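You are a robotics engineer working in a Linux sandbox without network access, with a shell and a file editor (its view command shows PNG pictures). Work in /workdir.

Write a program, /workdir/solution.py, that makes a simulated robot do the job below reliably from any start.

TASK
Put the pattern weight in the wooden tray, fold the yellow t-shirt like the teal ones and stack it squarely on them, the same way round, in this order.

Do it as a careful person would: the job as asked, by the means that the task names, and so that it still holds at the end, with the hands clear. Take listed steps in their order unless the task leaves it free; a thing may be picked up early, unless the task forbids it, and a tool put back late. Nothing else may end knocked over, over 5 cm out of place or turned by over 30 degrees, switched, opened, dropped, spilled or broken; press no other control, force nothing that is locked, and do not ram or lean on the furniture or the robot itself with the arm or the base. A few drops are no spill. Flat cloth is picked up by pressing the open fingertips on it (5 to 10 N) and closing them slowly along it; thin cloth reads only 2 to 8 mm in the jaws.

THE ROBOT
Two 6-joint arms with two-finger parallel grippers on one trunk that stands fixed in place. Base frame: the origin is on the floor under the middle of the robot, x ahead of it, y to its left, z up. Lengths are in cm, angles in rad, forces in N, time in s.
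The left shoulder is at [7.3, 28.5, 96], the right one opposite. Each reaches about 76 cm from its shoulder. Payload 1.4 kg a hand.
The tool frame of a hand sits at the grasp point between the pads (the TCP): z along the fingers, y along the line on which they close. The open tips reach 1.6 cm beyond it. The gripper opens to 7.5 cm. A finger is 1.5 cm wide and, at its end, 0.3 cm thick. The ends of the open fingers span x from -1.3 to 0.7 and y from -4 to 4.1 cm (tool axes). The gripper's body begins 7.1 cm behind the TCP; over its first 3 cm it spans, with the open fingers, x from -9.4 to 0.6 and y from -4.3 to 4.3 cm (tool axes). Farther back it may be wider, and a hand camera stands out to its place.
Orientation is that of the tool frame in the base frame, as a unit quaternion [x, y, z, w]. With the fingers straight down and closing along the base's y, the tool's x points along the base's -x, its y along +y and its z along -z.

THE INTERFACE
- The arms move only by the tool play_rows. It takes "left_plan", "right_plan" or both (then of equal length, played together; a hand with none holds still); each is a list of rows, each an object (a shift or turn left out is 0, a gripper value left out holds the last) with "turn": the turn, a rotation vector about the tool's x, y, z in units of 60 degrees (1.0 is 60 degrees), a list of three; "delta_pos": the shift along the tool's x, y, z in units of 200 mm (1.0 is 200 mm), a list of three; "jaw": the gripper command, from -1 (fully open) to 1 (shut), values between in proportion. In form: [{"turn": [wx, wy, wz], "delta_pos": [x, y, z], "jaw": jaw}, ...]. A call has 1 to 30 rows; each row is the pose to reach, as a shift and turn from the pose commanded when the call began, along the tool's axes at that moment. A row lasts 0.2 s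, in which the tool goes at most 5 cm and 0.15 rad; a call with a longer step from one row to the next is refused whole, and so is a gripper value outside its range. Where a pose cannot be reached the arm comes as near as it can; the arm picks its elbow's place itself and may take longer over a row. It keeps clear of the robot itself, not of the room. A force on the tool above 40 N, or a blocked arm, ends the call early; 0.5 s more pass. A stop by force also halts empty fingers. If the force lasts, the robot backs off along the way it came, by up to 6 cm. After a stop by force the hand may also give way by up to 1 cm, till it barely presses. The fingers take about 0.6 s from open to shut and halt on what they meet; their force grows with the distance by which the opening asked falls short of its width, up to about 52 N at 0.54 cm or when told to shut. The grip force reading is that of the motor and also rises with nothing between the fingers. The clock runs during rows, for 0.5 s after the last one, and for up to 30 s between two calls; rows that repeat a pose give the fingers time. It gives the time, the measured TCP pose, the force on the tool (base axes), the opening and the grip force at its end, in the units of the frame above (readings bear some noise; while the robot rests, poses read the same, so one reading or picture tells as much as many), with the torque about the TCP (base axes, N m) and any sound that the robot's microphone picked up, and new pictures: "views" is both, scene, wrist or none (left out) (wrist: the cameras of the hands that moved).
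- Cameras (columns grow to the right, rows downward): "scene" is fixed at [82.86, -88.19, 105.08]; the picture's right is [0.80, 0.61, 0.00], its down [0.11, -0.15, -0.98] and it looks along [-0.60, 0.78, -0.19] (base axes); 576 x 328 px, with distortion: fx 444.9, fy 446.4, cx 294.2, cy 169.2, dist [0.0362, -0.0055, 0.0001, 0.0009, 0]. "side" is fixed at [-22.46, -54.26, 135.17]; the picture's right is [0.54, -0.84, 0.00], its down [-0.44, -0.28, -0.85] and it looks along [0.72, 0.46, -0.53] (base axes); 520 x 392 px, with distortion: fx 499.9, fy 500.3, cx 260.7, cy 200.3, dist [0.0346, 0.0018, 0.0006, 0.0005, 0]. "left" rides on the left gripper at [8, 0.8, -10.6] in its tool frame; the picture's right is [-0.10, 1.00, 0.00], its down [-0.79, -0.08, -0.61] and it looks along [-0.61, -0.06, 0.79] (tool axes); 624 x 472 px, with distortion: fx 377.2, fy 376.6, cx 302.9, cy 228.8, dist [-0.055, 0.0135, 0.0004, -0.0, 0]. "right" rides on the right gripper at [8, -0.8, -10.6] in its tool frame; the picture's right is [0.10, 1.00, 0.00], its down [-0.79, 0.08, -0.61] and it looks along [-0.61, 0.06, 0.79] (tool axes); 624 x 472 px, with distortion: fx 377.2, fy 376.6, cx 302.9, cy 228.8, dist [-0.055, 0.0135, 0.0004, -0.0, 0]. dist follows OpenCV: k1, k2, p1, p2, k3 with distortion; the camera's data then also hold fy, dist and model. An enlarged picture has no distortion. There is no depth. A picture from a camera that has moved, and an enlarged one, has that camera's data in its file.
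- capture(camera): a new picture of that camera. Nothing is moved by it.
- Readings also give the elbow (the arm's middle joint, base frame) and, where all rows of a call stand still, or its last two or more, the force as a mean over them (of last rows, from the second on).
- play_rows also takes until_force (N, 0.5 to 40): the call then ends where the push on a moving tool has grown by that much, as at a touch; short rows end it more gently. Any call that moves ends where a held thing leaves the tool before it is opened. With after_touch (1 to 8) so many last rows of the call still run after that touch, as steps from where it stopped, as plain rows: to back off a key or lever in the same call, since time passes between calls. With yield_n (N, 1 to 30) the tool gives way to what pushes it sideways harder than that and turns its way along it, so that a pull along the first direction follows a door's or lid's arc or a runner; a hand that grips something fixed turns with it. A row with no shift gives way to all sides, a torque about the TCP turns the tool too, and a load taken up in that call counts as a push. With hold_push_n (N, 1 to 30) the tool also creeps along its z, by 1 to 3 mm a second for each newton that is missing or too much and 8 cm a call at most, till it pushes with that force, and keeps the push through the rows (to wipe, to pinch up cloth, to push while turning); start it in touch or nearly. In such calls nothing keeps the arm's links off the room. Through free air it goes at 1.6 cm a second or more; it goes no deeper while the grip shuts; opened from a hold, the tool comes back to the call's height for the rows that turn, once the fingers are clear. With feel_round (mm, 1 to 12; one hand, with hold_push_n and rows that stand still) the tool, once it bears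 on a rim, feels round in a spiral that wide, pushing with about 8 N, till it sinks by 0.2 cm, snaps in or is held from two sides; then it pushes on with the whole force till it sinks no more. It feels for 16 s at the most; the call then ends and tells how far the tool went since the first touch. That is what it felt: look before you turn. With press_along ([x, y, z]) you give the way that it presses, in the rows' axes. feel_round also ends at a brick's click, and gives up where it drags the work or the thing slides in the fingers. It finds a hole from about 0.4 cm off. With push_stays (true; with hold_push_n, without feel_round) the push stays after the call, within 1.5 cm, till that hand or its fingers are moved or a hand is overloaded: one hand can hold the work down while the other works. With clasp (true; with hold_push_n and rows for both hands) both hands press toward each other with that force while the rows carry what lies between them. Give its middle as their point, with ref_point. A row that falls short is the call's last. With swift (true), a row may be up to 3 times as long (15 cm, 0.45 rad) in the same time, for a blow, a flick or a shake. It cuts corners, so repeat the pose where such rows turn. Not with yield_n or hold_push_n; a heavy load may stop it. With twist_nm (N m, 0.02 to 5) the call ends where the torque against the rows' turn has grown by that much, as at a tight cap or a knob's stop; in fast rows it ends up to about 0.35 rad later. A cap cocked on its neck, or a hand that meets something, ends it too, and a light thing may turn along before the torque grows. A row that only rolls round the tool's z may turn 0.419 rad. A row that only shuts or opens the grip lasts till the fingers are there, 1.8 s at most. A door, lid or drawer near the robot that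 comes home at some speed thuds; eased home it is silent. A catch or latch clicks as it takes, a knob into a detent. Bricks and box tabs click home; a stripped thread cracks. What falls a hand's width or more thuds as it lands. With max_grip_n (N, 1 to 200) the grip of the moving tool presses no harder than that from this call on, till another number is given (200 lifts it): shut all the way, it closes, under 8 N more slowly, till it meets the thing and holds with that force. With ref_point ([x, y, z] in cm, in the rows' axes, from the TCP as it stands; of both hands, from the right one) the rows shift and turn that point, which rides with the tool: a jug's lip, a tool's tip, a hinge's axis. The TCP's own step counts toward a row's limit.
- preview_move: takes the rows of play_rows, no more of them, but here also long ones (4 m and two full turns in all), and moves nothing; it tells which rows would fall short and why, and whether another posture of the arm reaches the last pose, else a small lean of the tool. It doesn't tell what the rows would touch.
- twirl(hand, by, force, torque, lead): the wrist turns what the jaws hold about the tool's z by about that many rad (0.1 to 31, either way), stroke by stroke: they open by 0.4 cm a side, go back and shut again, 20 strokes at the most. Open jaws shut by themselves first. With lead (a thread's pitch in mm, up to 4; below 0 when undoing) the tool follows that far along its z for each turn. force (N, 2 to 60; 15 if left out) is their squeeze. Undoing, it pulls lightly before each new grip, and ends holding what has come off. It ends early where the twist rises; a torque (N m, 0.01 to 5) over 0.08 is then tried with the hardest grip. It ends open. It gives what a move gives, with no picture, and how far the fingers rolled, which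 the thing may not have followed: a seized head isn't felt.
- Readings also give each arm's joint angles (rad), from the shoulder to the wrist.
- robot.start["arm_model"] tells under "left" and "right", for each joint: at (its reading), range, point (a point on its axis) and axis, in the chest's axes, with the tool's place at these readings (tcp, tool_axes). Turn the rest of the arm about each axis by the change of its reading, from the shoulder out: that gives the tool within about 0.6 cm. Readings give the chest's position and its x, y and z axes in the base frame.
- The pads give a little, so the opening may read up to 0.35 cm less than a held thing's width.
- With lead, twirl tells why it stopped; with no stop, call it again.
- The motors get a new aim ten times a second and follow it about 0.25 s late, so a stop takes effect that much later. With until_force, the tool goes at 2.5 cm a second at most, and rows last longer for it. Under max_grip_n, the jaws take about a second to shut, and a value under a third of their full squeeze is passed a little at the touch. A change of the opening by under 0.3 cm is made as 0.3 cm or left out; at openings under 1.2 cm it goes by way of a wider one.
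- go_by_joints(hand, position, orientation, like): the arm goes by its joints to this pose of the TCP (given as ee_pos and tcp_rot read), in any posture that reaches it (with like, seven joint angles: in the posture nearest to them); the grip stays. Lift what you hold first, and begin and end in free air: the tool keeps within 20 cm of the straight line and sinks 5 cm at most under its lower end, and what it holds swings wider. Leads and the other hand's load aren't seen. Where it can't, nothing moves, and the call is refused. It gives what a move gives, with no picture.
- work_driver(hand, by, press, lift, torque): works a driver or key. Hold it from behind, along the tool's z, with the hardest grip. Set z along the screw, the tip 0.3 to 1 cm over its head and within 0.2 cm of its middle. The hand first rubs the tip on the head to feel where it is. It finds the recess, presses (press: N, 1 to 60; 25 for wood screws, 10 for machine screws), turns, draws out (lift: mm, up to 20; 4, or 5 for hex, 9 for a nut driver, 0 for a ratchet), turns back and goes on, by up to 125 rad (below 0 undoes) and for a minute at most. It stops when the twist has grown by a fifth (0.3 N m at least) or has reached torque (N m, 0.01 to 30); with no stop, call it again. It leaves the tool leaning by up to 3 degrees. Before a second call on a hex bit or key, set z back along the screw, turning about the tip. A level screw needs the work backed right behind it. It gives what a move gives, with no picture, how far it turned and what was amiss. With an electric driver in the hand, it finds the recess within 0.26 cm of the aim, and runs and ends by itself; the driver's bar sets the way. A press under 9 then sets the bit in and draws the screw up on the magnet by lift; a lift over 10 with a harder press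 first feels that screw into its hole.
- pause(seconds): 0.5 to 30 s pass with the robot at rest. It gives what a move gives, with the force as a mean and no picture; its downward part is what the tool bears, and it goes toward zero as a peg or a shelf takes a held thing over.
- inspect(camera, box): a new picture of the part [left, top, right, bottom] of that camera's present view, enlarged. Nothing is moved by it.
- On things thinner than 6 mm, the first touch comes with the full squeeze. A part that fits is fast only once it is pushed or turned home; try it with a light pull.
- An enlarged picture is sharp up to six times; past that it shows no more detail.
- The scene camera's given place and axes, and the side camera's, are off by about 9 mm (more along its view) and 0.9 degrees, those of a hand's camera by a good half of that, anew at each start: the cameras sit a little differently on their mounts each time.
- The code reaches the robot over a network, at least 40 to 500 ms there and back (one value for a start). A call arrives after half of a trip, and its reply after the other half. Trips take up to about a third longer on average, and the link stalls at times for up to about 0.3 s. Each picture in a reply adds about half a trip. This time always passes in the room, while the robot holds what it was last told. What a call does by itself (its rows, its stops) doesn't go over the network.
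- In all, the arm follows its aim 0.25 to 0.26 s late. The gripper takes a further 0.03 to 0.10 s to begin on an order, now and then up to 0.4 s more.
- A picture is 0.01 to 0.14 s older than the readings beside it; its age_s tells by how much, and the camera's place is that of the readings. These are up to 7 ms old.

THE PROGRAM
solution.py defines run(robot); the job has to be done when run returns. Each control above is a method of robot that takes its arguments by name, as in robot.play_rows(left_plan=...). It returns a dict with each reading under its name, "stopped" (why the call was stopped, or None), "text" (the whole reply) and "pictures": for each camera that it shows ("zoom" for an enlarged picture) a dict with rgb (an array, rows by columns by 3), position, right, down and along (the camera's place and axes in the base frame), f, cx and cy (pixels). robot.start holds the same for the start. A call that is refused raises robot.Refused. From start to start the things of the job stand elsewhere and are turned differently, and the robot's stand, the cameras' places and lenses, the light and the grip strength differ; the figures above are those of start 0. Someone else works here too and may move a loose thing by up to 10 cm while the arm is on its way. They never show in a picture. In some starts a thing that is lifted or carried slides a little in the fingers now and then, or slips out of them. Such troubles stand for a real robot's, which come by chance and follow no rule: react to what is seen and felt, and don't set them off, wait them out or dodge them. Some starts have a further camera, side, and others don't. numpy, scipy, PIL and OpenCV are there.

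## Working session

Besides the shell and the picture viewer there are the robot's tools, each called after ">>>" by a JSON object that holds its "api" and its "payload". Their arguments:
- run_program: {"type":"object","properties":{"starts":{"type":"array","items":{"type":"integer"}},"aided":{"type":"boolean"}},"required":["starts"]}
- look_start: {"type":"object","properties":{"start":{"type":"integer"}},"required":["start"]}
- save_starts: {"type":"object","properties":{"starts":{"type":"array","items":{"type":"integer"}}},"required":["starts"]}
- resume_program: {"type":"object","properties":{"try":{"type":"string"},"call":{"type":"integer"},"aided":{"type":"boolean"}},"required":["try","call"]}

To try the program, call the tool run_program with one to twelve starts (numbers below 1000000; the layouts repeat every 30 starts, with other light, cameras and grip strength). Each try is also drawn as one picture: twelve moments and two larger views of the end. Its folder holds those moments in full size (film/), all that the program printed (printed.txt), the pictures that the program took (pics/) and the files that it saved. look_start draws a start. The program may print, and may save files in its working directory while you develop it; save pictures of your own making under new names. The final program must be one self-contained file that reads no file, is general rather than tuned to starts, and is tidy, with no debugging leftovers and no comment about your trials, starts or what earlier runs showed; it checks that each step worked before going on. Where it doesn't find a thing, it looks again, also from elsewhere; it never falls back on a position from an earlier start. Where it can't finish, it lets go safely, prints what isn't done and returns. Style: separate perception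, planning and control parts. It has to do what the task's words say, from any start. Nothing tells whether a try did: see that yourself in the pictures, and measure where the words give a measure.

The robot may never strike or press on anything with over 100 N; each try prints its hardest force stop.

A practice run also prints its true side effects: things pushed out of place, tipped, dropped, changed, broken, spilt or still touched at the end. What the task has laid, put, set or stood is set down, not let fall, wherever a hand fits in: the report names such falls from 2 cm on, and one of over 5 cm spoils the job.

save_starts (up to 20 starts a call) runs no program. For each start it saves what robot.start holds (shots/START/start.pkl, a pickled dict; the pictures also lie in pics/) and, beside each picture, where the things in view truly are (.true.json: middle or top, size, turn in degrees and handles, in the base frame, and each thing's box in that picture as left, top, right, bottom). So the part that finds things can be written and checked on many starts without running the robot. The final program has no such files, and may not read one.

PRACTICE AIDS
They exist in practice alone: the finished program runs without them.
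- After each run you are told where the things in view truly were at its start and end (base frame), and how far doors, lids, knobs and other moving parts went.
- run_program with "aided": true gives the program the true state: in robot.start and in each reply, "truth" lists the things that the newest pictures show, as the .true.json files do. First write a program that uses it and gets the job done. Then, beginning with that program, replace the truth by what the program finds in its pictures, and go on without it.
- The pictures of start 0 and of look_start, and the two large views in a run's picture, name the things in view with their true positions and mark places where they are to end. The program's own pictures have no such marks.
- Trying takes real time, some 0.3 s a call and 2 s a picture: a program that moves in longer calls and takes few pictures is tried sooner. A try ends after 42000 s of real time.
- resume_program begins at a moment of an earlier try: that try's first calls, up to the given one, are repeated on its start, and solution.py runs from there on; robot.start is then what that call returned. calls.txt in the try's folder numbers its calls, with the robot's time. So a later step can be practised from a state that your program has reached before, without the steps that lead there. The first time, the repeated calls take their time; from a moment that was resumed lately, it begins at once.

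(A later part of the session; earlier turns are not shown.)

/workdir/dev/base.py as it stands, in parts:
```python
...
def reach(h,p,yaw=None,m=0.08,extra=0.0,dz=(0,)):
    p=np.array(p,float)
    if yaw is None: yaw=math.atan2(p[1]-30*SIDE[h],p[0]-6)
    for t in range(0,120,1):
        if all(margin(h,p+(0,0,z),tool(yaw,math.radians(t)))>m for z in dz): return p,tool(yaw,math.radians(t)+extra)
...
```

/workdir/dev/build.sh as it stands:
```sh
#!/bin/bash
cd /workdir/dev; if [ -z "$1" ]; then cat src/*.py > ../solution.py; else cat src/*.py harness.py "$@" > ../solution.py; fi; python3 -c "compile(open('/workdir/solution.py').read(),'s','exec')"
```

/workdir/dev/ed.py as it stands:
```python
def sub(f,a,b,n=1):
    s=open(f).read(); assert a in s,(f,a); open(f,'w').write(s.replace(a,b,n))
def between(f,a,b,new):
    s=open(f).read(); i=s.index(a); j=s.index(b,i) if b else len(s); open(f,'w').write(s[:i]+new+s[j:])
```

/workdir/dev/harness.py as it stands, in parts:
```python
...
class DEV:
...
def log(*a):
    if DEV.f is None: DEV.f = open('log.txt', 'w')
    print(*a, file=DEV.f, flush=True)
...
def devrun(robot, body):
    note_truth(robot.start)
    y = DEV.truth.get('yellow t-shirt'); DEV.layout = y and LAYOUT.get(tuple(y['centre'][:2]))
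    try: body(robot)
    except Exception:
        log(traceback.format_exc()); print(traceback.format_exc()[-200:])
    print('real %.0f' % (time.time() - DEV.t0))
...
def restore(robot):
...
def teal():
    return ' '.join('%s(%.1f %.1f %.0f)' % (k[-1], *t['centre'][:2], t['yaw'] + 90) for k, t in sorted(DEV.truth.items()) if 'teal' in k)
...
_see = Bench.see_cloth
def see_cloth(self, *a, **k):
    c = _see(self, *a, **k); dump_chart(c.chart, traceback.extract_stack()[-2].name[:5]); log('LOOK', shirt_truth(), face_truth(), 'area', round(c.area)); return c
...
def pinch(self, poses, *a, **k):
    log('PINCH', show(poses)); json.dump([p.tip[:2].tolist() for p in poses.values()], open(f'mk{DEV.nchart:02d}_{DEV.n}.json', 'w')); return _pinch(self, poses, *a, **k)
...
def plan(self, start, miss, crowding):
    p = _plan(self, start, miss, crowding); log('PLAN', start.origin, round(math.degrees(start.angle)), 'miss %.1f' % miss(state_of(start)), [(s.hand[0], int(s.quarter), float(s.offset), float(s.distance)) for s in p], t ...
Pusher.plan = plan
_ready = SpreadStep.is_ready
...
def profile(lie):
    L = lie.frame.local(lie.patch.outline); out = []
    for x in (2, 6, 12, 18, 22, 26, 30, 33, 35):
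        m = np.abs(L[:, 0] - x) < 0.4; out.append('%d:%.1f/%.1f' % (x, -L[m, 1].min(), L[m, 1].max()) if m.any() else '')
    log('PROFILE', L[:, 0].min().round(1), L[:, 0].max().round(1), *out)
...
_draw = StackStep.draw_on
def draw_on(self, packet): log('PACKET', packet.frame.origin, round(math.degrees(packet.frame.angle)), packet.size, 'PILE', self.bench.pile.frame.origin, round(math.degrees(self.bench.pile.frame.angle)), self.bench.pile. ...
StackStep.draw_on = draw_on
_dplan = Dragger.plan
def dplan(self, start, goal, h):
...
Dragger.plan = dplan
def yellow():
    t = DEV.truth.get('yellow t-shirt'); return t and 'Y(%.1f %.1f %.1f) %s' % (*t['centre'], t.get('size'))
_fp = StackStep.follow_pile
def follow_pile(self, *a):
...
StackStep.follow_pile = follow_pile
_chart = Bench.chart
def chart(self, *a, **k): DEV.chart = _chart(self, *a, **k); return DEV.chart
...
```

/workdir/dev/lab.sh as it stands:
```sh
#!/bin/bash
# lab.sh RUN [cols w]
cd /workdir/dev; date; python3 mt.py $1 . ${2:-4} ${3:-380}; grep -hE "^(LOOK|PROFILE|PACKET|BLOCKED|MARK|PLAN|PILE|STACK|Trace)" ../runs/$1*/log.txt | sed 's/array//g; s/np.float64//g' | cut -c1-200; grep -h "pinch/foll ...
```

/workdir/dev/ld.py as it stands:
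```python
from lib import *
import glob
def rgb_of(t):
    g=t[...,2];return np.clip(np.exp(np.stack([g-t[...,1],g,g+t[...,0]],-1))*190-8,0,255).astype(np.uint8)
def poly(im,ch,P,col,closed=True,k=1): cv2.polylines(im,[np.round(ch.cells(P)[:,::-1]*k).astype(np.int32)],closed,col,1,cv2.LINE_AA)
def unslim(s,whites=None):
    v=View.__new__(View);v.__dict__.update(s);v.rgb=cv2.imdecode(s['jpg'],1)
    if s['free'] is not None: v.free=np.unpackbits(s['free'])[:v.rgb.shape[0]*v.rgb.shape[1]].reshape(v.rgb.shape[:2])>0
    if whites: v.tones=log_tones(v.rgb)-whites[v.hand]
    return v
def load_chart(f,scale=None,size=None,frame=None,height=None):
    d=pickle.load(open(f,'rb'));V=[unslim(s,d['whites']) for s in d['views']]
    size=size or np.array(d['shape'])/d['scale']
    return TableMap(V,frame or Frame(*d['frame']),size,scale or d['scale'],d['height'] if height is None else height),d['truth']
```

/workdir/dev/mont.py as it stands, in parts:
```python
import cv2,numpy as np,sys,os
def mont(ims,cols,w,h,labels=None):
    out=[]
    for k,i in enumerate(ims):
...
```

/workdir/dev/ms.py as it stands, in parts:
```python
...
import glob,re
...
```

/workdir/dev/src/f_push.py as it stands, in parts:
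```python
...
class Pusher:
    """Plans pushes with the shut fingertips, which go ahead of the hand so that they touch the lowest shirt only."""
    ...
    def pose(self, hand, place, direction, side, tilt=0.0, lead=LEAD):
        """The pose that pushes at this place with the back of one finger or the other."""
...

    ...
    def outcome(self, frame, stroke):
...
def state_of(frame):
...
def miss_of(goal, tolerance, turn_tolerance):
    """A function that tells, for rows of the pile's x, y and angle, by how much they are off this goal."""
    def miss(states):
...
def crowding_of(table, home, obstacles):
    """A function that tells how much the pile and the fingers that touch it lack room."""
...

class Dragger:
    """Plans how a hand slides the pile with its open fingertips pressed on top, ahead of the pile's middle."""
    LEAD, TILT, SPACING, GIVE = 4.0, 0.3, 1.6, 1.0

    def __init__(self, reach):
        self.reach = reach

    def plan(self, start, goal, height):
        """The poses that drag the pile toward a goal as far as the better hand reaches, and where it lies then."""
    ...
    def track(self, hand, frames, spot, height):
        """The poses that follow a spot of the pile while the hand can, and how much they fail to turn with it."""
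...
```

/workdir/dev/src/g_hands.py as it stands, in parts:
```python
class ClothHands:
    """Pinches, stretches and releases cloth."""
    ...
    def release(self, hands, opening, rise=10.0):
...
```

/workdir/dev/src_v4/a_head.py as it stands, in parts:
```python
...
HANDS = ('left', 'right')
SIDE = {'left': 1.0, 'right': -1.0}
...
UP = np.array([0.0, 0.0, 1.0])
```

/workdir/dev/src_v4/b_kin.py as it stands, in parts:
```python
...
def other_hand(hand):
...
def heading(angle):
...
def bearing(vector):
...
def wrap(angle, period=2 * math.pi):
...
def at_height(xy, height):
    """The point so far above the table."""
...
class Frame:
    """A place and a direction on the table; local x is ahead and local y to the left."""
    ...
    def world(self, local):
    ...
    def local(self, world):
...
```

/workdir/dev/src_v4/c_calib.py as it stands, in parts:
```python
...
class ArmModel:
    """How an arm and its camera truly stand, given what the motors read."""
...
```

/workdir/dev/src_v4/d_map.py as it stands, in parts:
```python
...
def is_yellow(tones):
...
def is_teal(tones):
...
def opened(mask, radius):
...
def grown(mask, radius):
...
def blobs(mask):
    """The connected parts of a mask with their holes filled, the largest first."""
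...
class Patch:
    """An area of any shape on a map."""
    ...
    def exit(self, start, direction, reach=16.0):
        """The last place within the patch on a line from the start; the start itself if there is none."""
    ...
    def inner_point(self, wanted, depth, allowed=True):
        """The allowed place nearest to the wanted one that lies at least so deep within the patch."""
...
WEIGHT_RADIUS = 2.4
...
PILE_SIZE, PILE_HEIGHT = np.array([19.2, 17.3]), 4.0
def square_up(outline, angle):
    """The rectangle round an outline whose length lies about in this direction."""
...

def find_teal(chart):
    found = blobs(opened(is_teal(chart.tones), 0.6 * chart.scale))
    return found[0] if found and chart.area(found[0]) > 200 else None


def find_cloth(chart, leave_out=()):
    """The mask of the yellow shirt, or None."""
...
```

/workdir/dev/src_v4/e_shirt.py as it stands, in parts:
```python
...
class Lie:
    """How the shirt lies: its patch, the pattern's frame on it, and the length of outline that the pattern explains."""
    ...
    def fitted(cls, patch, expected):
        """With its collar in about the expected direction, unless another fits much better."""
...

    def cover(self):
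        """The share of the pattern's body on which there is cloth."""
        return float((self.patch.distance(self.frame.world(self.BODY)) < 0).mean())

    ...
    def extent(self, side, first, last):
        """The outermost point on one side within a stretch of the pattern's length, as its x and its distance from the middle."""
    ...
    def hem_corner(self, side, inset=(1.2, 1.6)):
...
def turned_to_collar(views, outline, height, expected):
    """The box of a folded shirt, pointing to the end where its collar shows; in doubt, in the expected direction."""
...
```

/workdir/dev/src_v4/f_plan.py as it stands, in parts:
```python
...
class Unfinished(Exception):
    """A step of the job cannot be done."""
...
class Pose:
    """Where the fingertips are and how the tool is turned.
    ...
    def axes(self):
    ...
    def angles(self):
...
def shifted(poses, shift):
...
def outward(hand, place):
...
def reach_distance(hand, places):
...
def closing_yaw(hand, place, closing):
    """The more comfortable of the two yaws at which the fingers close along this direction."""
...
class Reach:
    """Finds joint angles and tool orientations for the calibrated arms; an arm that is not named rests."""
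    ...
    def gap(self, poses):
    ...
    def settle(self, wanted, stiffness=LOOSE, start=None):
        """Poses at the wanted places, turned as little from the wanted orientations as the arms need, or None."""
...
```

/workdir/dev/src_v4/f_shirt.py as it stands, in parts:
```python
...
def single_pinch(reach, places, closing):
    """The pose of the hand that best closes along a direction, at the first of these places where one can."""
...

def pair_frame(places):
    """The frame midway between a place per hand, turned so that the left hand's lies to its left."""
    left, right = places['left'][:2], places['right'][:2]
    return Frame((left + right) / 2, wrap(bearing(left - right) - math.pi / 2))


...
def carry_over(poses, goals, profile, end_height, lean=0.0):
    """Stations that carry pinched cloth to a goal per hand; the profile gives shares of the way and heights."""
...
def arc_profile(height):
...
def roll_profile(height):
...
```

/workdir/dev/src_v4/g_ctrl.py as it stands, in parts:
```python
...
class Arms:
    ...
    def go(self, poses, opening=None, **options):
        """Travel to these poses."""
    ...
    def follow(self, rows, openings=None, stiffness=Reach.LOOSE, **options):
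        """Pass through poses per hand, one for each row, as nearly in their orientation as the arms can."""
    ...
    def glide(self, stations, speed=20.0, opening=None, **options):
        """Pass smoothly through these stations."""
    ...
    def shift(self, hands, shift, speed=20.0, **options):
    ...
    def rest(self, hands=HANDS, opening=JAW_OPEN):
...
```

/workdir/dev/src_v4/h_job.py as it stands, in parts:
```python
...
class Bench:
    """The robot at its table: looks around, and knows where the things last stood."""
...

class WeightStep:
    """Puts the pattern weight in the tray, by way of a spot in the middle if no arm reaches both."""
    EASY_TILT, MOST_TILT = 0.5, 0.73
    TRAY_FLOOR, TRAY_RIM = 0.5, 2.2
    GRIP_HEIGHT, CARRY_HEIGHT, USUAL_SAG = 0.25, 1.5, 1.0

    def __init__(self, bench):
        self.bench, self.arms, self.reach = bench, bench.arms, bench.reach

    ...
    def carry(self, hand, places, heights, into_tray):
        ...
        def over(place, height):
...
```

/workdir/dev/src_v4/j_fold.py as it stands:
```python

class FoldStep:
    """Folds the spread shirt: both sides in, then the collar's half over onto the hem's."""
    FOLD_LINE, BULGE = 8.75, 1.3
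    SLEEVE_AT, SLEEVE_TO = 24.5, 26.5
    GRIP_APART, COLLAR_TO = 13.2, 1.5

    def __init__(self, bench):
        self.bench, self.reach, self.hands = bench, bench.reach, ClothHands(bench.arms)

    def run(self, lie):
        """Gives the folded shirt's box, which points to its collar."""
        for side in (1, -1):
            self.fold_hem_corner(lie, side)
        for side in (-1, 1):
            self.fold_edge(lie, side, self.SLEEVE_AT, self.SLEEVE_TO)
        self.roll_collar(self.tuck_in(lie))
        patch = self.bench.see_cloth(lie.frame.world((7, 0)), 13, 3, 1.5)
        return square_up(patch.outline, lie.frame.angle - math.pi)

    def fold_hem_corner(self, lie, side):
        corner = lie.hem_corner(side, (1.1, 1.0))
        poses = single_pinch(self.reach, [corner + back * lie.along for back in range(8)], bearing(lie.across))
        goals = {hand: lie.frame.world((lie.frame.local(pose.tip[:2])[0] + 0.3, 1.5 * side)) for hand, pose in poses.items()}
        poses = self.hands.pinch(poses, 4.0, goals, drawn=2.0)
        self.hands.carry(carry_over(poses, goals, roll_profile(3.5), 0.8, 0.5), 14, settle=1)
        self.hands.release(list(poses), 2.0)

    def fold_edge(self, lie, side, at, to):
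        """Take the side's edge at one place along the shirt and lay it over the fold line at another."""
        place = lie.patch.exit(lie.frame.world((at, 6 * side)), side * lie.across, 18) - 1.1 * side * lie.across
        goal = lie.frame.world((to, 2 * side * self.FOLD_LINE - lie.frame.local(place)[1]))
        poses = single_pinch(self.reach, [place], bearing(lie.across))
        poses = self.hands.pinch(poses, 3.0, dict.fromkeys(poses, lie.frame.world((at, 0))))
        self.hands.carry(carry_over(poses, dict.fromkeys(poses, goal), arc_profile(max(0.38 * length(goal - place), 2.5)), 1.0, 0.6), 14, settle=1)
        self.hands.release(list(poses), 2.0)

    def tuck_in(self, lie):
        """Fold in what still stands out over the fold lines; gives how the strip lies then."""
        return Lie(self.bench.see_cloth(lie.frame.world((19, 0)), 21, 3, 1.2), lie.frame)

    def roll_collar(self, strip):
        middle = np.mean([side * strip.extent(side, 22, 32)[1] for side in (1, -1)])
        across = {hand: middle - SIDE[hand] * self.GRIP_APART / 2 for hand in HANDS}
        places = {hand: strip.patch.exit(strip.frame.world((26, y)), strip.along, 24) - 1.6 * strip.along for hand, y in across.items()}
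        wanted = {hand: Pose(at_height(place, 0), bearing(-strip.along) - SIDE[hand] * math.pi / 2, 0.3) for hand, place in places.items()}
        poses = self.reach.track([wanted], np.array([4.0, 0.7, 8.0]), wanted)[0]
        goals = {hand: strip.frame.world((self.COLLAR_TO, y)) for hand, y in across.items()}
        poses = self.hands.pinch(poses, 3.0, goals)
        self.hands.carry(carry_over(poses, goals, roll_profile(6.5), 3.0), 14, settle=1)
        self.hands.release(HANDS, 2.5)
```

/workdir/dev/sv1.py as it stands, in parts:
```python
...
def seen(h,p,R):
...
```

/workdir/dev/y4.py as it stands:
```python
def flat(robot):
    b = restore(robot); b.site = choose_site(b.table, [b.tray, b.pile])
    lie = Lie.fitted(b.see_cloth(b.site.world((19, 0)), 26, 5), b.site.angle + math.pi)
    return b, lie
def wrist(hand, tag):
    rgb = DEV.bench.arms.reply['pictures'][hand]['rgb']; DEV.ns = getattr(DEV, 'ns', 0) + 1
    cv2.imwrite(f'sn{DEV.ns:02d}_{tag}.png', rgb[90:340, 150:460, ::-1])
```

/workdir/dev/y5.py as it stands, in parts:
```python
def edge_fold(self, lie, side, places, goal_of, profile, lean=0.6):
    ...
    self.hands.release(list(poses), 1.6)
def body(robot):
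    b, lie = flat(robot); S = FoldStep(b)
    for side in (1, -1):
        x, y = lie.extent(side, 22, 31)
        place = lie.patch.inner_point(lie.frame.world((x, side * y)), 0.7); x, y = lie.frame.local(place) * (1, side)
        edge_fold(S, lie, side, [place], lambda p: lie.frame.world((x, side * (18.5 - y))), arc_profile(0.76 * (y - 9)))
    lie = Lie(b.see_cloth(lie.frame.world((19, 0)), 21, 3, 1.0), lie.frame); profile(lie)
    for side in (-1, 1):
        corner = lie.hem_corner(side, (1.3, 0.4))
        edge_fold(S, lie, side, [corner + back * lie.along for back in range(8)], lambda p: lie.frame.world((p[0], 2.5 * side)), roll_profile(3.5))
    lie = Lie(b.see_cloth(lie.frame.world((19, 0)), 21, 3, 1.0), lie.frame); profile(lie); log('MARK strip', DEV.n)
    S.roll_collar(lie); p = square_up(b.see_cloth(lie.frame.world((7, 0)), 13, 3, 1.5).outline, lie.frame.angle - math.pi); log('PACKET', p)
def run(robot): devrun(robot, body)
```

>>> {"api": "resume_program", "payload": {"try": "028_start7", "call": 101, "aided": true}}

```text
start 7: the program ran to its end; ended at 407 s after 65 calls; force stops 0; side effects: none; picture: runs/031_start7/film.png
truly, at the start (base frame, cm): pattern weight middle [27.9, -25.6, 75.8], turned -132.0 degrees; wooden tray top [35.0, 27.5, 74.5], turned 90.0 degrees; yellow t-shirt middle [35.6, -0.3, 76.4], its own corners (two of the hem, then the upper outer ends) [[33.2, 1.1, 74.2], [27.7, 3.8, 74.3], [29.3, 5.3, 74.4], [42.5, -2.6, 74.1]], the middle of its top edge [32.0, 11.1, 74.2], 26% lying open; wooden tray middle [35.0, 27.5, 75.1], turned -90.0 degrees; folded teal t-shirt middle [37.3, -49.0, 77.0], turned -53.0 degrees; folded teal t-shirt middle [37.2, -48.8, 75.0], turned -56.0 degrees
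truly, at the end (base frame, cm): pattern weight middle [34.2, 27.3, 76.3], turned -48.0 degrees; wooden tray top [35.0, 27.5, 74.5], turned 90.0 degrees; yellow t-shirt middle [52.9, -0.5, 75.4], its own corners (two of the hem, then the upper outer ends) [[59.4, -0.9, 74.6], [59.1, -10.3, 76.4], [52.7, 1.8, 76.4], [55.9, -1.0, 74.5]], the middle of its top edge [63.0, -1.5, 74.2], 31% lying open; folded teal t-shirt middle [37.3, -49.0, 77.0], turned -53.0 degrees; folded teal t-shirt middle [37.2, -48.8, 75.0], turned -56.0 degrees; beeswax middle [69.0, 32.0, 75.1], turned 90.0 degrees; wooden tray middle [35.0, 27.5, 75.1], turned -90.0 degrees
real 813
```

```bash
/workdir/dev/lab.sh 031
```

```text
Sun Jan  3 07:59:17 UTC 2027
4
LOOK (0.94, 2.8) -969 area 1075
LOOK (0.6, 3.4) -202 area 684
PROFILE 1.4 39.5 2:11.0/10.2 6:10.6/9.9 12:10.4/9.3 18:10.0/8.8 22:9.6/8.2 26:9.4/8.1 30:9.6/7.8 33:9.7/7.5 35:9.7/7.1
LOOK (0.51, 3.5) -71 area 582
PROFILE 1.7 38.0 2:6.5/-0.8 6:7.1/10.1 12:9.1/8.3 18:10.0/5.7 22:10.0/6.5 26:9.6/7.6 30:9.7/7.8 33:9.7/7.5 35:9.5/7.5
MARK strip 54
PROFILE 1.7 38.0 2:6.5/-0.8 6:7.1/10.1 12:9.1/8.3 18:10.0/5.7 22:10.0/6.5 26:9.6/7.6 30:9.7/7.8 33:9.7/7.5 35:9.5/7.5
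LOOK (0.31, 4.5) -27 area 347
PACKET Box(frame=Frame(origin=([53.3, -0.2]), angle=(-0.13125892207480971)), size=([19.2, 20.4]))
|r  w0.20|l  w0.15|l  w0.40|r  w0.00|r  w0.00|r  w0.00|r  w0.15|r |l  w0.25|r  w0.15
```

View /workdir/tmp/m.png

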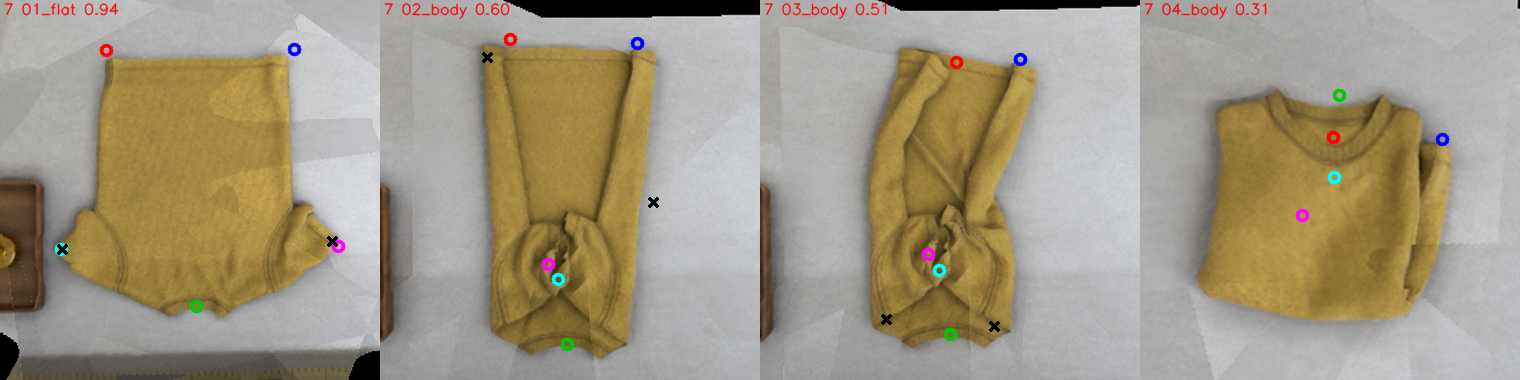

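```bash
cd /workdir/dev; python3 - <<'EOF'
from ed import *
between('y5.py','def body','def run(','''def sleeve(S, lie, side, over=False):
    x, y = lie.extent(side, 22, 31)
    place = lie.patch.inner_point(lie.frame.world((x, side * y)), 0.7); x, y = lie.frame.local(place) * (1, side); h = 0.76 * (y - 9)
    prof = arc_profile(h) if not over else [(0.04, 0.4 * h), (0.17, 0.8 * h), (0.4, 1.15 * h), (0.7, 1.3 * h), (1.0, 1.1 * h), (1.2, 0.7 * h), (0.95, 1.1 * h), (0.65, 1.3 * h), (0.55, 1.1 * h), (0.7, 0.9 * h), (0.88, 0.6 * h), (1, 0)]
    edge_fold(S, lie, side, [place], lambda p: lie.frame.world((x + 1.0, side * (18.5 - y))), prof)
def hem(S, lie, side):
    corner = lie.hem_corner(side, (1.3, 0.4))
    edge_fold(S, lie, side, [corner + back * lie.along for back in range(8)], lambda p: lie.frame.world((p[0], 3.0 * side)), roll_profile(3.5))
def body(robot):
    b, lie = flat(robot); S = FoldStep(b)
    hem(S, lie, -1); sleeve(S, lie, 1, True)
    lie = Lie(b.see_cloth(lie.frame.world((19, 0)), 22, 3, 1.0), lie.frame); profile(lie)
    sleeve(S, lie, -1)
    lie = Lie(b.see_cloth(lie.frame.world((19, 0)), 21, 3, 1.0), lie.frame); profile(lie); log('MARK strip', DEV.n)
''')
EOF
./build.sh st/028_7.py y4.py y5.py
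```

```text
(no output)
```

>>> {"api": "resume_program", "payload": {"try": "028_start7", "call": 101, "aided": true}}

```text
start 7: the program ran to its end; ended at 341 s after 36 calls; force stops 0; side effects: none; picture: runs/032_start7/film.png
truly, at the start (base frame, cm): pattern weight middle [27.9, -25.6, 75.8], turned -132.0 degrees; wooden tray top [35.0, 27.5, 74.5], turned 90.0 degrees; yellow t-shirt middle [35.6, -0.3, 76.4], its own corners (two of the hem, then the upper outer ends) [[33.2, 1.1, 74.2], [27.7, 3.8, 74.3], [29.3, 5.3, 74.4], [42.5, -2.6, 74.1]], the middle of its top edge [32.0, 11.1, 74.2], 26% lying open; wooden tray middle [35.0, 27.5, 75.1], turned -90.0 degrees; folded teal t-shirt middle [37.3, -49.0, 77.0], turned -53.0 degrees; folded teal t-shirt middle [37.2, -48.8, 75.0], turned -56.0 degrees
truly, at the end (base frame, cm): pattern weight middle [34.2, 27.3, 76.3], turned -48.0 degrees; wooden tray top [35.0, 27.5, 74.5], turned 90.0 degrees; yellow t-shirt middle [41.8, -1.6, 74.9], its own corners (two of the hem, then the upper outer ends) [[60.7, 1.5, 75.6], [58.4, -13.3, 74.2], [32.7, -1.3, 75.2], [32.9, -1.9, 77.7]], the middle of its top edge [24.7, -0.8, 74.2], 48% lying open; wooden tray middle [35.0, 27.5, 75.1], turned -90.0 degrees
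real 200
```

```bash
/workdir/dev/lab.sh 032 3
```

```text
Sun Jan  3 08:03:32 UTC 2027
3
LOOK (0.94, 2.8) -969 area 1076
LOOK (0.64, 3.1) -499 area 717
PROFILE 0.8 38.0 2:5.9/10.3 6:6.7/10.6 12:9.4/8.4 18:11.8/7.3 22:18.5/7.1 26:20.6/6.9 30:15.9/7.1 33:11.6/6.9 35:8.3/6.9
LOOK (0.48, 4.9) -195 area 543
PROFILE 0.8 38.4 2:5.7/7.6 6:6.6/10.8 12:7.4/8.4 18:7.8/7.2 22:7.5/7.0 26:6.9/6.9 30:6.9/6.9 33:6.3/6.9 35:6.0/6.9
MARK strip 36
|l  w0.42|r  w0.20|l  w0.30
```

View /workdir/tmp/m.png

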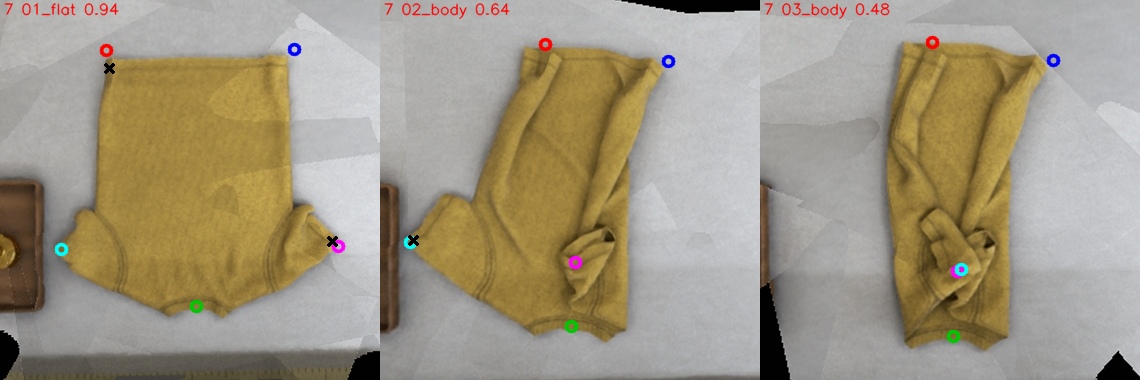

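```bash
cd /workdir/dev; cat > t23.py <<'EOF'
from lays import *
R=Reach({h:ArmModel(h) for h in HANDS})
for sx,sy in ((23,0),(26,0),(30,0),(34,0),(28,-6),(28,6),(30,-14),(30,14)):
  F=Frame(np.array([sx+38.5,sy]),math.pi)
  for name,hs,hh in (('A','right','left'),('B','left','right')):
    for hx in (1.5,4,7,10,13):
      out=[];prev=None
      for a in np.linspace(0,math.pi,9):
        def P(x,r,h): 
            p=F.world((x,-(9+r*math.cos(a))));return Pose(at_height(p,0.8*r*math.sin(a)+a/4),closing_yaw(h,p,math.pi/2),0.2)
        w={hs:P(28,11.3,hs),hh:P(hx,4,hh)};s=R.settle(w,Reach.LEVEL if a==0 else Reach.LOOSE,prev)
        if s is None: break
        prev=s;out.append((R.gap(s),s))
      if len(out)==9:
        print(sx,sy,name,hx,'gap',[round(g) for g,_ in out],{h[0]:np.degrees(p.angles()).round() for h,p in out[0][1].items()});break
    else: print(sx,sy,name,'no')
EOF
python3 t23.py
```

```text
23 0 A 1.5 gap [3, 3, 3, 3, 3, 3, 4, 3, 3] {'r': array([32., 45., -2.]), 'l': array([-10.,  36.,   1.])}
23 0 B 4 gap [3, 3, 3, 3, 3, 3, 3, 3, 3] {'l': array([ 1., 10.,  3.]), 'r': array([12., 44., -6.])}
26 0 A 1.5 gap [3, 3, 3, 3, 3, 4, 4, 3, 3] {'r': array([34., 45., -3.]), 'l': array([-19.,  38.,   2.])}
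26 0 B 7 gap [3, 3, 3, 3, 3, 3, 3, 3, 3] {'l': array([ 1., 19.,  3.]), 'r': array([ -6.,  42., -15.])}
30 0 A 1.5 gap [3, 3, 3, 3, 4, 5, 3, 4, 3] {'r': array([-50., -26., -19.]), 'l': array([-29.,  41.,   9.])}
30 0 B 10 gap [3, 3, 3, 3, 3, 3, 3, 3, 3] {'l': array([-3., 23.,  1.]), 'r': array([28., 45., -2.])}
34 0 A 4 gap [3, 3, 3, 3, 3, 4, 5, 3, 3] {'r': array([-53., -31., -18.]), 'l': array([-36.,  44.,   3.])}
34 0 B no
28 -6 A 1.5 gap [3, 3, 3, 3, 4, 3, 3, 3, 3] {'r': array([-65., -36.,  -5.]), 'l': array([-29.,  36.,   3.])}
28 -6 B 4 gap [3, 3, 3, 3, 3, 3, 3, 3, 3] {'l': array([-1., 19.,  0.]), 'r': array([18., 45., -1.])}
28 6 A 1.5 gap [3, 3, 3, 3, 3, 4, 4, 3, 3] {'r': array([46., 45., -4.]), 'l': array([-34.,  45.,   3.])}
28 6 B 13 gap [3, 3, 3, 3, 3, 3, 3, 3, 3] {'l': array([-2., 21.,  1.]), 'r': array([36., 46., -3.])}
30 -14 A 1.5 gap [3, 3, 3, 4, 3, 3, 3, 6, 7] {'r': array([40., 45., -3.]), 'l': array([-26.,  46.,   3.])}
30 -14 B 1.5 gap [3, 3, 3, 3, 3, 3, 3, 3, 3] {'l': array([-1., 19.,  0.]), 'r': array([11., 45., -1.])}
30 14 A no
30 14 B no
```

```bash
cd /workdir/dev; grep CHART ../runs/031*/log.txt; head -3 ../runs/031*/calls.txt; python3 - <<'EOF'
from ld import *
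ch,_=load_chart('../runs/031_start7/ch01_flat.pkl');l=Lie.fitted(Patch(ch,find_cloth(ch)),math.pi);print(l.frame)
open('y6.py','w').write('F0 = Frame(np.array(%s), %f)\n'%(l.frame.origin.tolist(),l.frame.angle)+'''def body(robot):
    b = restore(robot); arms = b.arms
    for x, h, y0, y1 in ((3.5, 1.2, 12.5, 7.0), (3.5, 0.5, 12.0, 6.0)):
        def at(y, z): return {hand: Pose(at_height(F0.world((x, -0.4 - SIDE[hand] * y)), z), F0.angle - math.pi, 0.35, SIDE[hand] * 0.2) for hand in HANDS}
        arms.go(at(y0, 7), 0.0, settle=1); arms.glide([at(y0, h)], 10, settle=1); arms.glide([at(y1, h)], 6, settle=1, views='wrist'); [wrist(hand, 's') for hand in HANDS]; arms.shift(HANDS, 8 * UP)
        lie = Lie(b.see_cloth(F0.world((19, 0)), 21, 3, 1.0), F0); profile(lie)
def run(robot): devrun(robot, body)
''')
EOF
./build.sh st/028_7.py y4.py y6.py
```

```text
CHART ch01_flat call 8
CHART ch02_body call 25
CHART ch03_body call 54
CHART ch04_body call 65
1 2.0 s play_rows
2 2.8 s go_by_joints
3 3.6 s go_by_joints
Frame(origin=array([61.78, -0.77]), angle=np.float64(3.12413936106985))
```

>>> {"api": "resume_program", "payload": {"try": "031_start7", "call": 126, "aided": true}}

```text
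start 7: the program ran to its end; ended at 358 s after 18 calls; force stops 0; side effects: none; picture: runs/033_start7/film.png
truly, at the start (base frame, cm): pattern weight middle [27.9, -25.6, 75.8], turned -132.0 degrees; wooden tray top [35.0, 27.5, 74.5], turned 90.0 degrees; yellow t-shirt middle [35.6, -0.3, 76.4], its own corners (two of the hem, then the upper outer ends) [[33.2, 1.1, 74.2], [27.7, 3.8, 74.3], [29.3, 5.3, 74.4], [42.5, -2.6, 74.1]], the middle of its top edge [32.0, 11.1, 74.2], 26% lying open; wooden tray middle [35.0, 27.5, 75.1], turned -90.0 degrees; folded teal t-shirt middle [37.3, -49.0, 77.0], turned -53.0 degrees; folded teal t-shirt middle [37.2, -48.8, 75.0], turned -56.0 degrees
truly, at the end (base frame, cm): pattern weight middle [34.2, 27.3, 76.3], turned -48.0 degrees; wooden tray top [35.0, 27.5, 74.5], turned 90.0 degrees; yellow t-shirt middle [41.4, -0.3, 74.7], its own corners (two of the hem, then the upper outer ends) [[60.3, 3.4, 74.7], [59.8, -6.0, 74.6], [33.8, 2.4, 74.7], [31.9, 1.2, 76.3]], the middle of its top edge [24.1, 0.2, 74.2], 58% lying open; wooden tray middle [35.0, 27.5, 75.1], turned -90.0 degrees
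real 164
```

```bash
cd /workdir/dev; ./lab.sh 033 3; python3 ms.py 033 . 6 270
```

```text
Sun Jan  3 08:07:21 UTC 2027
2
LOOK (0.59, 3.4) -170 area 680
PROFILE 1.1 39.3 2:10.2/9.9 6:10.1/9.7 12:10.2/9.3 18:10.0/8.7 22:9.8/8.2 26:9.4/8.1 30:9.6/7.8 33:9.7/7.5 35:9.7/7.1
LOOK (0.58, 3.4) -109 area 656
PROFILE 1.5 39.3 2:9.1/7.7 6:9.4/8.4 12:9.9/8.8 18:10.0/8.7 22:9.8/8.2 26:9.4/8.1 30:9.7/7.8 33:9.7/7.5 35:9.7/7.1

6
```

View /workdir/tmp/m.png

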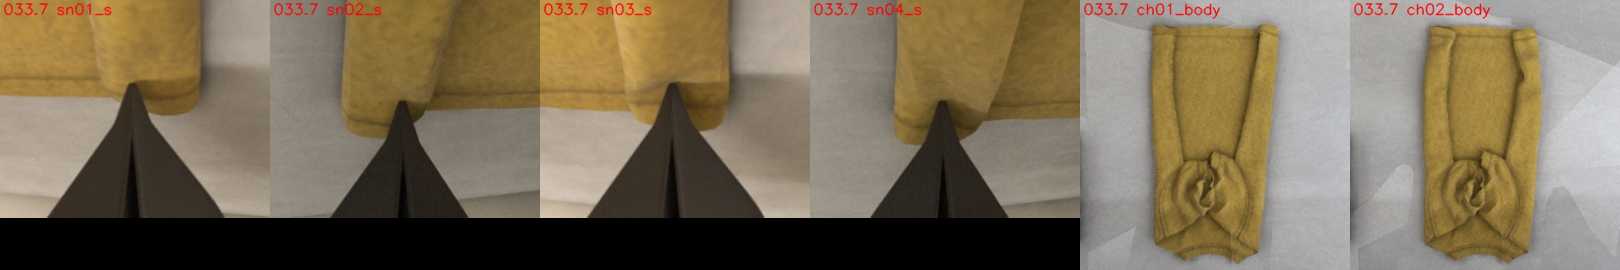

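```bash
cd /workdir/dev; python3 - <<'EOF'
from ed import *
open('src/j_fold.py','w').write('''

class FoldStep:
    """Folds the spread shirt: both sides in, then the collar's half over onto the hem's."""
    FOLD_LINE, SLEEVE_SHIFT, SLEEVE_ARC = 9.2, 0.5, 0.76
    WIDEST, SWEEP_TO, SWEEP_HEIGHT = 9.2, 6.0, 0.4
    GRIP_APART, COLLAR_TO = 13.2, 1.0

    def __init__(self, bench):
        self.bench, self.arms, self.reach, self.hands = bench, bench.arms, bench.reach, ClothHands(bench.arms)

    def run(self, lie):
        """Gives the folded shirt's box, which points to its collar."""
        for side in (1, -1):
            self.fold_sleeve(lie, side)
        self.roll_collar(self.tuck_in(lie))
        patch = self.bench.see_cloth(lie.frame.world((8, 0)), 13, 3, 1.5)
        return square_up(patch.outline, lie.frame.angle - math.pi)

    def fold_sleeve(self, lie, side):
        """Take a sleeve by its very tip and lay it across the back, which turns that whole side over."""
        place = lie.patch.inner_point(lie.frame.world(lie.extent(side, 22, 31) * (1, side)), 0.7)
        along, across = lie.frame.local(place)
        goal = lie.frame.world((along + self.SLEEVE_SHIFT, 2 * side * self.FOLD_LINE - across))
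        poses = single_pinch(self.reach, [place], bearing(lie.across))
        goals = dict.fromkeys(poses, goal)
        poses = self.hands.pinch(poses, 2.6, goals, drawn=1.0)
        profile = arc_profile(max(self.SLEEVE_ARC * (abs(across) - self.FOLD_LINE), 7.5))
        self.hands.carry(carry_over(poses, goals, profile, 0.8, 0.6), 14, settle=1)
        self.hands.release(list(poses), 1.6)

    def tuck_in(self, lie):
        """Roll in what still stands out at the sides; gives how the strip lies then."""
        for sweeps in itertools.count():
            strip = Lie(self.bench.see_cloth(lie.frame.world((20, 0)), 21, 3, 1.0), lie.frame).centred()
            bands = {along: [strip.extent(-SIDE[hand], along - 4, along + 3)[1] for hand in HANDS] for along in (4.0, 11.0, 18.0)}
            along = max(bands, key=lambda along: max(bands[along]) - 0.05 * along)
            if max(bands[along]) - 0.05 * along < self.WIDEST - 0.3 or sweeps == 4:
                return strip
            self.sweep(strip, along, dict(zip(HANDS, bands[along])))

    def sweep(self, strip, along, widths):
        """Stroke inward from both sides with shut fingertips; where a side is narrow enough, they only back it."""
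        def at(across, height):
            return {hand: Pose(at_height(strip.frame.world((along, -SIDE[hand] * across[hand])), height),
                               bearing(-strip.along), 0.35, SIDE[hand] * 0.2) for hand in HANDS}

        starts = {hand: width + 1.8 for hand, width in widths.items()}
        ends = {hand: self.SWEEP_TO if width > self.WIDEST - 0.6 else width for hand, width in widths.items()}
        self.arms.go(at(starts, 7), 0.0, settle=1)
        self.arms.glide([at(starts, self.SWEEP_HEIGHT)], 10, settle=1)
        self.arms.glide([at(ends, self.SWEEP_HEIGHT)], 6, settle=1)
        self.arms.shift(HANDS, 8 * UP)

    def roll_collar(self, strip):
        across = {hand: -SIDE[hand] * self.GRIP_APART / 2 for hand in HANDS}
        places = {hand: strip.patch.exit(strip.frame.world((26, y)), strip.along, 24) - 1.6 * strip.along for hand, y in across.items()}
        goals = {hand: strip.frame.world((self.COLLAR_TO, y)) for hand, y in across.items()}
        poses = self.hands.pinch(edge_pinches(self.reach, places, bearing(-strip.along)), 3.0, goals)
        self.hands.carry(carry_over(poses, goals, roll_profile(6.5), 3.0), 14, settle=1)
        self.hands.release(HANDS, 2.5)
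''')
sub('src/f_shirt.py','def pair_frame(','''def edge_pinches(reach, places, closing, lean=0.0):
    """Poses that pinch side by side and both close along a direction."""
    wanted = {hand: Pose(at_height(place, 0), closing - SIDE[hand] * math.pi / 2, 0.3, SIDE[hand] * lean) for hand, place in places.items()}
    return reach.track([wanted], np.array([4.0, 0.7, 8.0]), wanted)[0]


def pair_frame(''')
sub('src/e_shirt.py','    def cover(self):','''    def centred(self):
        """With the frame moved to the middle of the hem and between the shoulders, once the sides are folded in."""
        middle = np.mean([side * self.extent(side, 24, 33)[1] for side in (1, -1)])
        hem = self.patch.exit(self.frame.world((12, middle)), -self.along, 20)
        return Lie(self.patch, Frame(hem, self.frame.angle))

    def cover(self):''')
between('src/h_job.py','    def see_cloth(','class WeightStep','''    def see(self, name, find, centre, radius, count, height, hands=HANDS):
        """A thing's patch, sought ever more widely until the whole of it is seen."""
        for _ in range(4):
            chart = self.chart(centre, radius, count, height, 6 if radius < 35 else 3, hands)
            mask = find(chart)
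            if mask is not None:
                inside = np.pad(chart.seen[1:-1, 1:-1], 1) | (self.table.local(chart.places)[..., 0] < 0)
                if (grown(mask, 2) & ~inside).sum() < 4 * chart.scale:
                    return Patch(chart, mask)
                centre = chart.places[mask].mean(0)
            radius, count, hands = radius + (6 if mask is not None else 18), count + 2, HANDS
        raise Unfinished(f'{name} is lost from sight')

    def see_cloth(self, centre, radius, count, height=0.8):
        find = functools.partial(find_cloth, leave_out=[(self.weight, WEIGHT_RADIUS + 1)])
        self.cloth = self.see('the yellow t-shirt', find, centre, radius, count, height)
        return self.cloth


''')
sub('src/d_map.py','''def find_teal(chart):
    found = blobs(opened(is_teal(chart.tones), 0.6 * chart.scale))''','''def find_teal(chart, loaded=False):
    """The mask of the teal shirts, with the yellow one if it lies on them, or None."""
    found = blobs(opened(is_teal(chart.tones) | (is_yellow(chart.tones) & loaded), 0.6 * chart.scale))''')
between('src/f_push.py','class Dragger',None,'');s=open('src/f_push.py').read().rstrip()+'\n';open('src/f_push.py','w').write(s)
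open('src/k_stack.py','w').write('''

class PileMover:
    """Slides the teal pile over the table: to where both hands reach it, and back to its place."""
    FAR, NEAR = 47.0, 41.0

    def __init__(self, bench):
        self.bench, self.arms, self.pusher = bench, bench.arms, Pusher(bench.reach)
        self.loaded = False
        patch = bench.see('the teal pile', find_teal, bench.pile.frame.origin, 15, 3, PILE_HEIGHT - 1)
        bench.pile = turned_to_collar(patch.chart.views, patch.outline, PILE_HEIGHT, bench.table.angle)
        self.home = bench.pile.frame

    def look(self, guess, count=2, hands=HANDS):
        find, height = functools.partial(find_teal, loaded=self.loaded), PILE_HEIGHT + (0.5 if self.loaded else -1)
        self.bench.pile = square_up(self.bench.see('the teal pile', find, guess.origin, 13, count, height, hands).outline, guess.angle)

    def fetch(self, goal, obstacles):
        self.draw_near()
        return self.slide(miss_of(goal, 0.8, 0.08), obstacles)

    def put_back(self):
        return self.slide(miss_of(self.home, 1.2, 0.1), [])

    def draw_near(self):
        """If no hand can get behind the pile, draw it nearer with the fingertips pressed on its top."""
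        arms, frame = self.arms, self.bench.pile.frame
        hand = min(HANDS, key=lambda hand: reach_distance(hand, frame.origin))
        distance, away = reach_distance(hand, frame.origin), outward(hand, frame.origin)
        if distance < self.FAR:
            return

        def at(nearer, height):
            return {hand: Pose(at_height(frame.origin - (5 + nearer) * heading(away), height), away, 0.3)}

        way = distance - self.NEAR
        arms.rest([other_hand(hand)])
        arms.go(at(0, 12), 6.5, settle=1)
        arms.glide([at(0, PILE_HEIGHT + 1.5)], 12)
        arms.glide([at(0, 0)], 4, settle=1)
        arms.glide([at(way, 0), at(way - 1, 2), at(way - 2, PILE_HEIGHT + 1)], 8)
        arms.shift([hand], 7 * UP)
        self.look(Frame(frame.origin - (way - 2) * heading(away), frame.angle), 2, [hand])

    def slide(self, miss, obstacles):
        """Push the pile, looking after each push, until it misses its goal by little; gives that miss."""
        bench, arms = self.bench, self.arms
        crowding = crowding_of(bench.table, self.home, [bench.tray, *obstacles])
        for _ in range(16):
            frame = bench.pile.frame
            strokes = self.pusher.plan(frame, miss, crowding) if miss(state_of(frame)) > 0.6 else []
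            if not strokes:
                break
            hand, rows = strokes[0].hand, self.pusher.rows(frame, strokes[0])
            back = rows[-3][hand].tip - rows[-1][hand].tip
            arms.rest([other_hand(hand)])
            arms.go(shifted(rows[0], 10 * UP), 0.0, settle=1)
            arms.glide(rows[:1], 14)
            arms.follow(rows[1:], settle=1)
            arms.glide([shifted(rows[-1], back), shifted(rows[-1], back + 10 * UP)], 15)
            self.look(self.pusher.outcome(frame, strokes[0]), 2, [hand])
        return miss(state_of(bench.pile.frame))


class StackStep:
    """Has the pile slid up to the folded shirt, draws the shirt onto it and has it slid back."""
    GAP, GRIP_APART, GRIP_INSET, LIFT = 1.7, 13.2, 1.3, 13.0

    def __init__(self, bench):
        self.bench, self.arms, self.reach, self.hands = bench, bench.arms, bench.reach, ClothHands(bench.arms)
        self.mover = PileMover(bench)

    def run(self, packet):
        bench = self.bench
        goal = Frame(packet.frame.world((-(packet.size[0] + PILE_SIZE[0]) / 2 - self.GAP, 0)), packet.frame.angle)
        self.mover.fetch(goal, [packet])
        self.mover.look(bench.pile.frame, 3)
        self.draw_on(packet)
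        self.mover.loaded = True
        bench.see_cloth(bench.pile.frame.origin, 13, 3, PILE_HEIGHT + 1.5)
        self.mover.put_back()
        bench.see_cloth(bench.pile.frame.origin, 13, 3, PILE_HEIGHT + 1.5)
        self.arms.rest()

    def draw_on(self, packet):
        """Lift the folded shirt by its fold and draw it onto the pile."""
        pile, grip = self.bench.pile.frame, self.GRIP_INSET - packet.size[0] / 2
        places = {hand: packet.frame.world((grip, SIDE[hand] * self.GRIP_APART / 2)) for hand in HANDS}
        inward = {hand: place + heading(packet.frame.angle) for hand, place in places.items()}
        poses = self.hands.pinch(edge_pinches(self.reach, places, packet.frame.angle), 4.0, inward, 9.0)

        def at(frame, along, height):
            return {hand: Pose(at_height(frame.world((along, SIDE[hand] * self.GRIP_APART / 2)), height),
                               pose.yaw + wrap(frame.angle - packet.frame.angle), pose.tilt, pose.lean) for hand, pose in poses.items()}

        self.hands.carry([at(packet.frame, grip, 3), at(packet.frame, grip - 1, 0.7 * self.LIFT), at(pile, 5, self.LIFT),
                          at(pile, -2, self.LIFT - 1), at(pile, grip + 1.5, PILE_HEIGHT + 4), at(pile, grip, PILE_HEIGHT + 0.8)], 10, settle=1)
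        self.hands.release(HANDS, 2.5)
''')
between('harness.py','_dplan = Dragger.plan','def yellow','')
between('harness.py','_fp = StackStep.follow_pile','_chart = Bench.chart','''_fp = PileMover.look
def look(self, *a):
    _fp(self, *a); p = self.bench.pile; log('PILE', p.frame.origin, round(math.degrees(p.frame.angle)), p.size, teal())
PileMover.look = look
''')
sub('harness.py',", teal()); return p\nPusher","); return p\nPusher")
sub('harness.py',"for s in p]","for s in p[:1]], len(p)")
sub('harness.py',"log('PACKET', packet","log('PACKET', DEV.n, packet")
EOF
python3 - <<'EOF'
import sys; sys.path.insert(0,'/workdir/dev')
from lib import *
print(Pose(np.zeros(3),-math.pi/2,0.0,0.3).axes()[:,2], Pose(np.zeros(3),0,0.0,0.3).axes()[:,2])
EOF
```

```text
[-0.3  -0.   -0.96] [ 0.   -0.3  -0.96]
```

```bash
cd /workdir/dev; python3 - <<'EOF'
from ed import *
sub('src/f_shirt.py','0.3, SIDE[hand] * lean) for hand, place in places.items()}\n    return reach.track','0.3, -SIDE[hand] * lean) for hand, place in places.items()}\n    return reach.track')
between('y6.py','def body','def run(','''def body(robot):
    b = restore(robot); S = FoldStep(b); S.fold_sleeve = lambda *a: None
    StackStep(b).run(S.run(Lie(None, F0)))
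''')
EOF
./build.sh st/028_7.py y4.py y6.py
```

```text
(no output)
```

>>> {"api": "resume_program", "payload": {"try": "033_start7", "call": 144, "aided": true}}

```text
start 7: the program ran to its end; ended at 678 s after 118 calls; force stops 0; side effects: none; picture: runs/034_start7/film.png
truly, at the start (base frame, cm): pattern weight middle [27.9, -25.6, 75.8], turned -132.0 degrees; wooden tray top [35.0, 27.5, 74.5], turned 90.0 degrees; yellow t-shirt middle [35.6, -0.3, 76.4], its own corners (two of the hem, then the upper outer ends) [[33.2, 1.1, 74.2], [27.7, 3.8, 74.3], [29.3, 5.3, 74.4], [42.5, -2.6, 74.1]], the middle of its top edge [32.0, 11.1, 74.2], 26% lying open; wooden tray middle [35.0, 27.5, 75.1], turned -90.0 degrees; folded teal t-shirt middle [37.3, -49.0, 77.0], turned -53.0 degrees; folded teal t-shirt middle [37.2, -48.8, 75.0], turned -56.0 degrees
truly, at the end (base frame, cm): pattern weight middle [34.2, 27.3, 76.3], turned -48.0 degrees; wooden tray top [35.0, 27.5, 74.5], turned 90.0 degrees; yellow t-shirt middle [34.6, -49.2, 79.0], its own corners (two of the hem, then the upper outer ends) [[38.4, -38.7, 79.1], [44.1, -50.8, 78.9], [33.6, -46.6, 79.4], [37.6, -47.5, 78.5]], the middle of its top edge [42.7, -44.2, 78.9], 33% lying open; wooden tray middle [35.0, 27.5, 75.1], turned -90.0 degrees; folded teal t-shirt middle [35.7, -48.3, 77.0], turned -55.0 degrees; folded teal t-shirt middle [35.6, -48.5, 75.0], turned -56.0 degrees
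real 643
```

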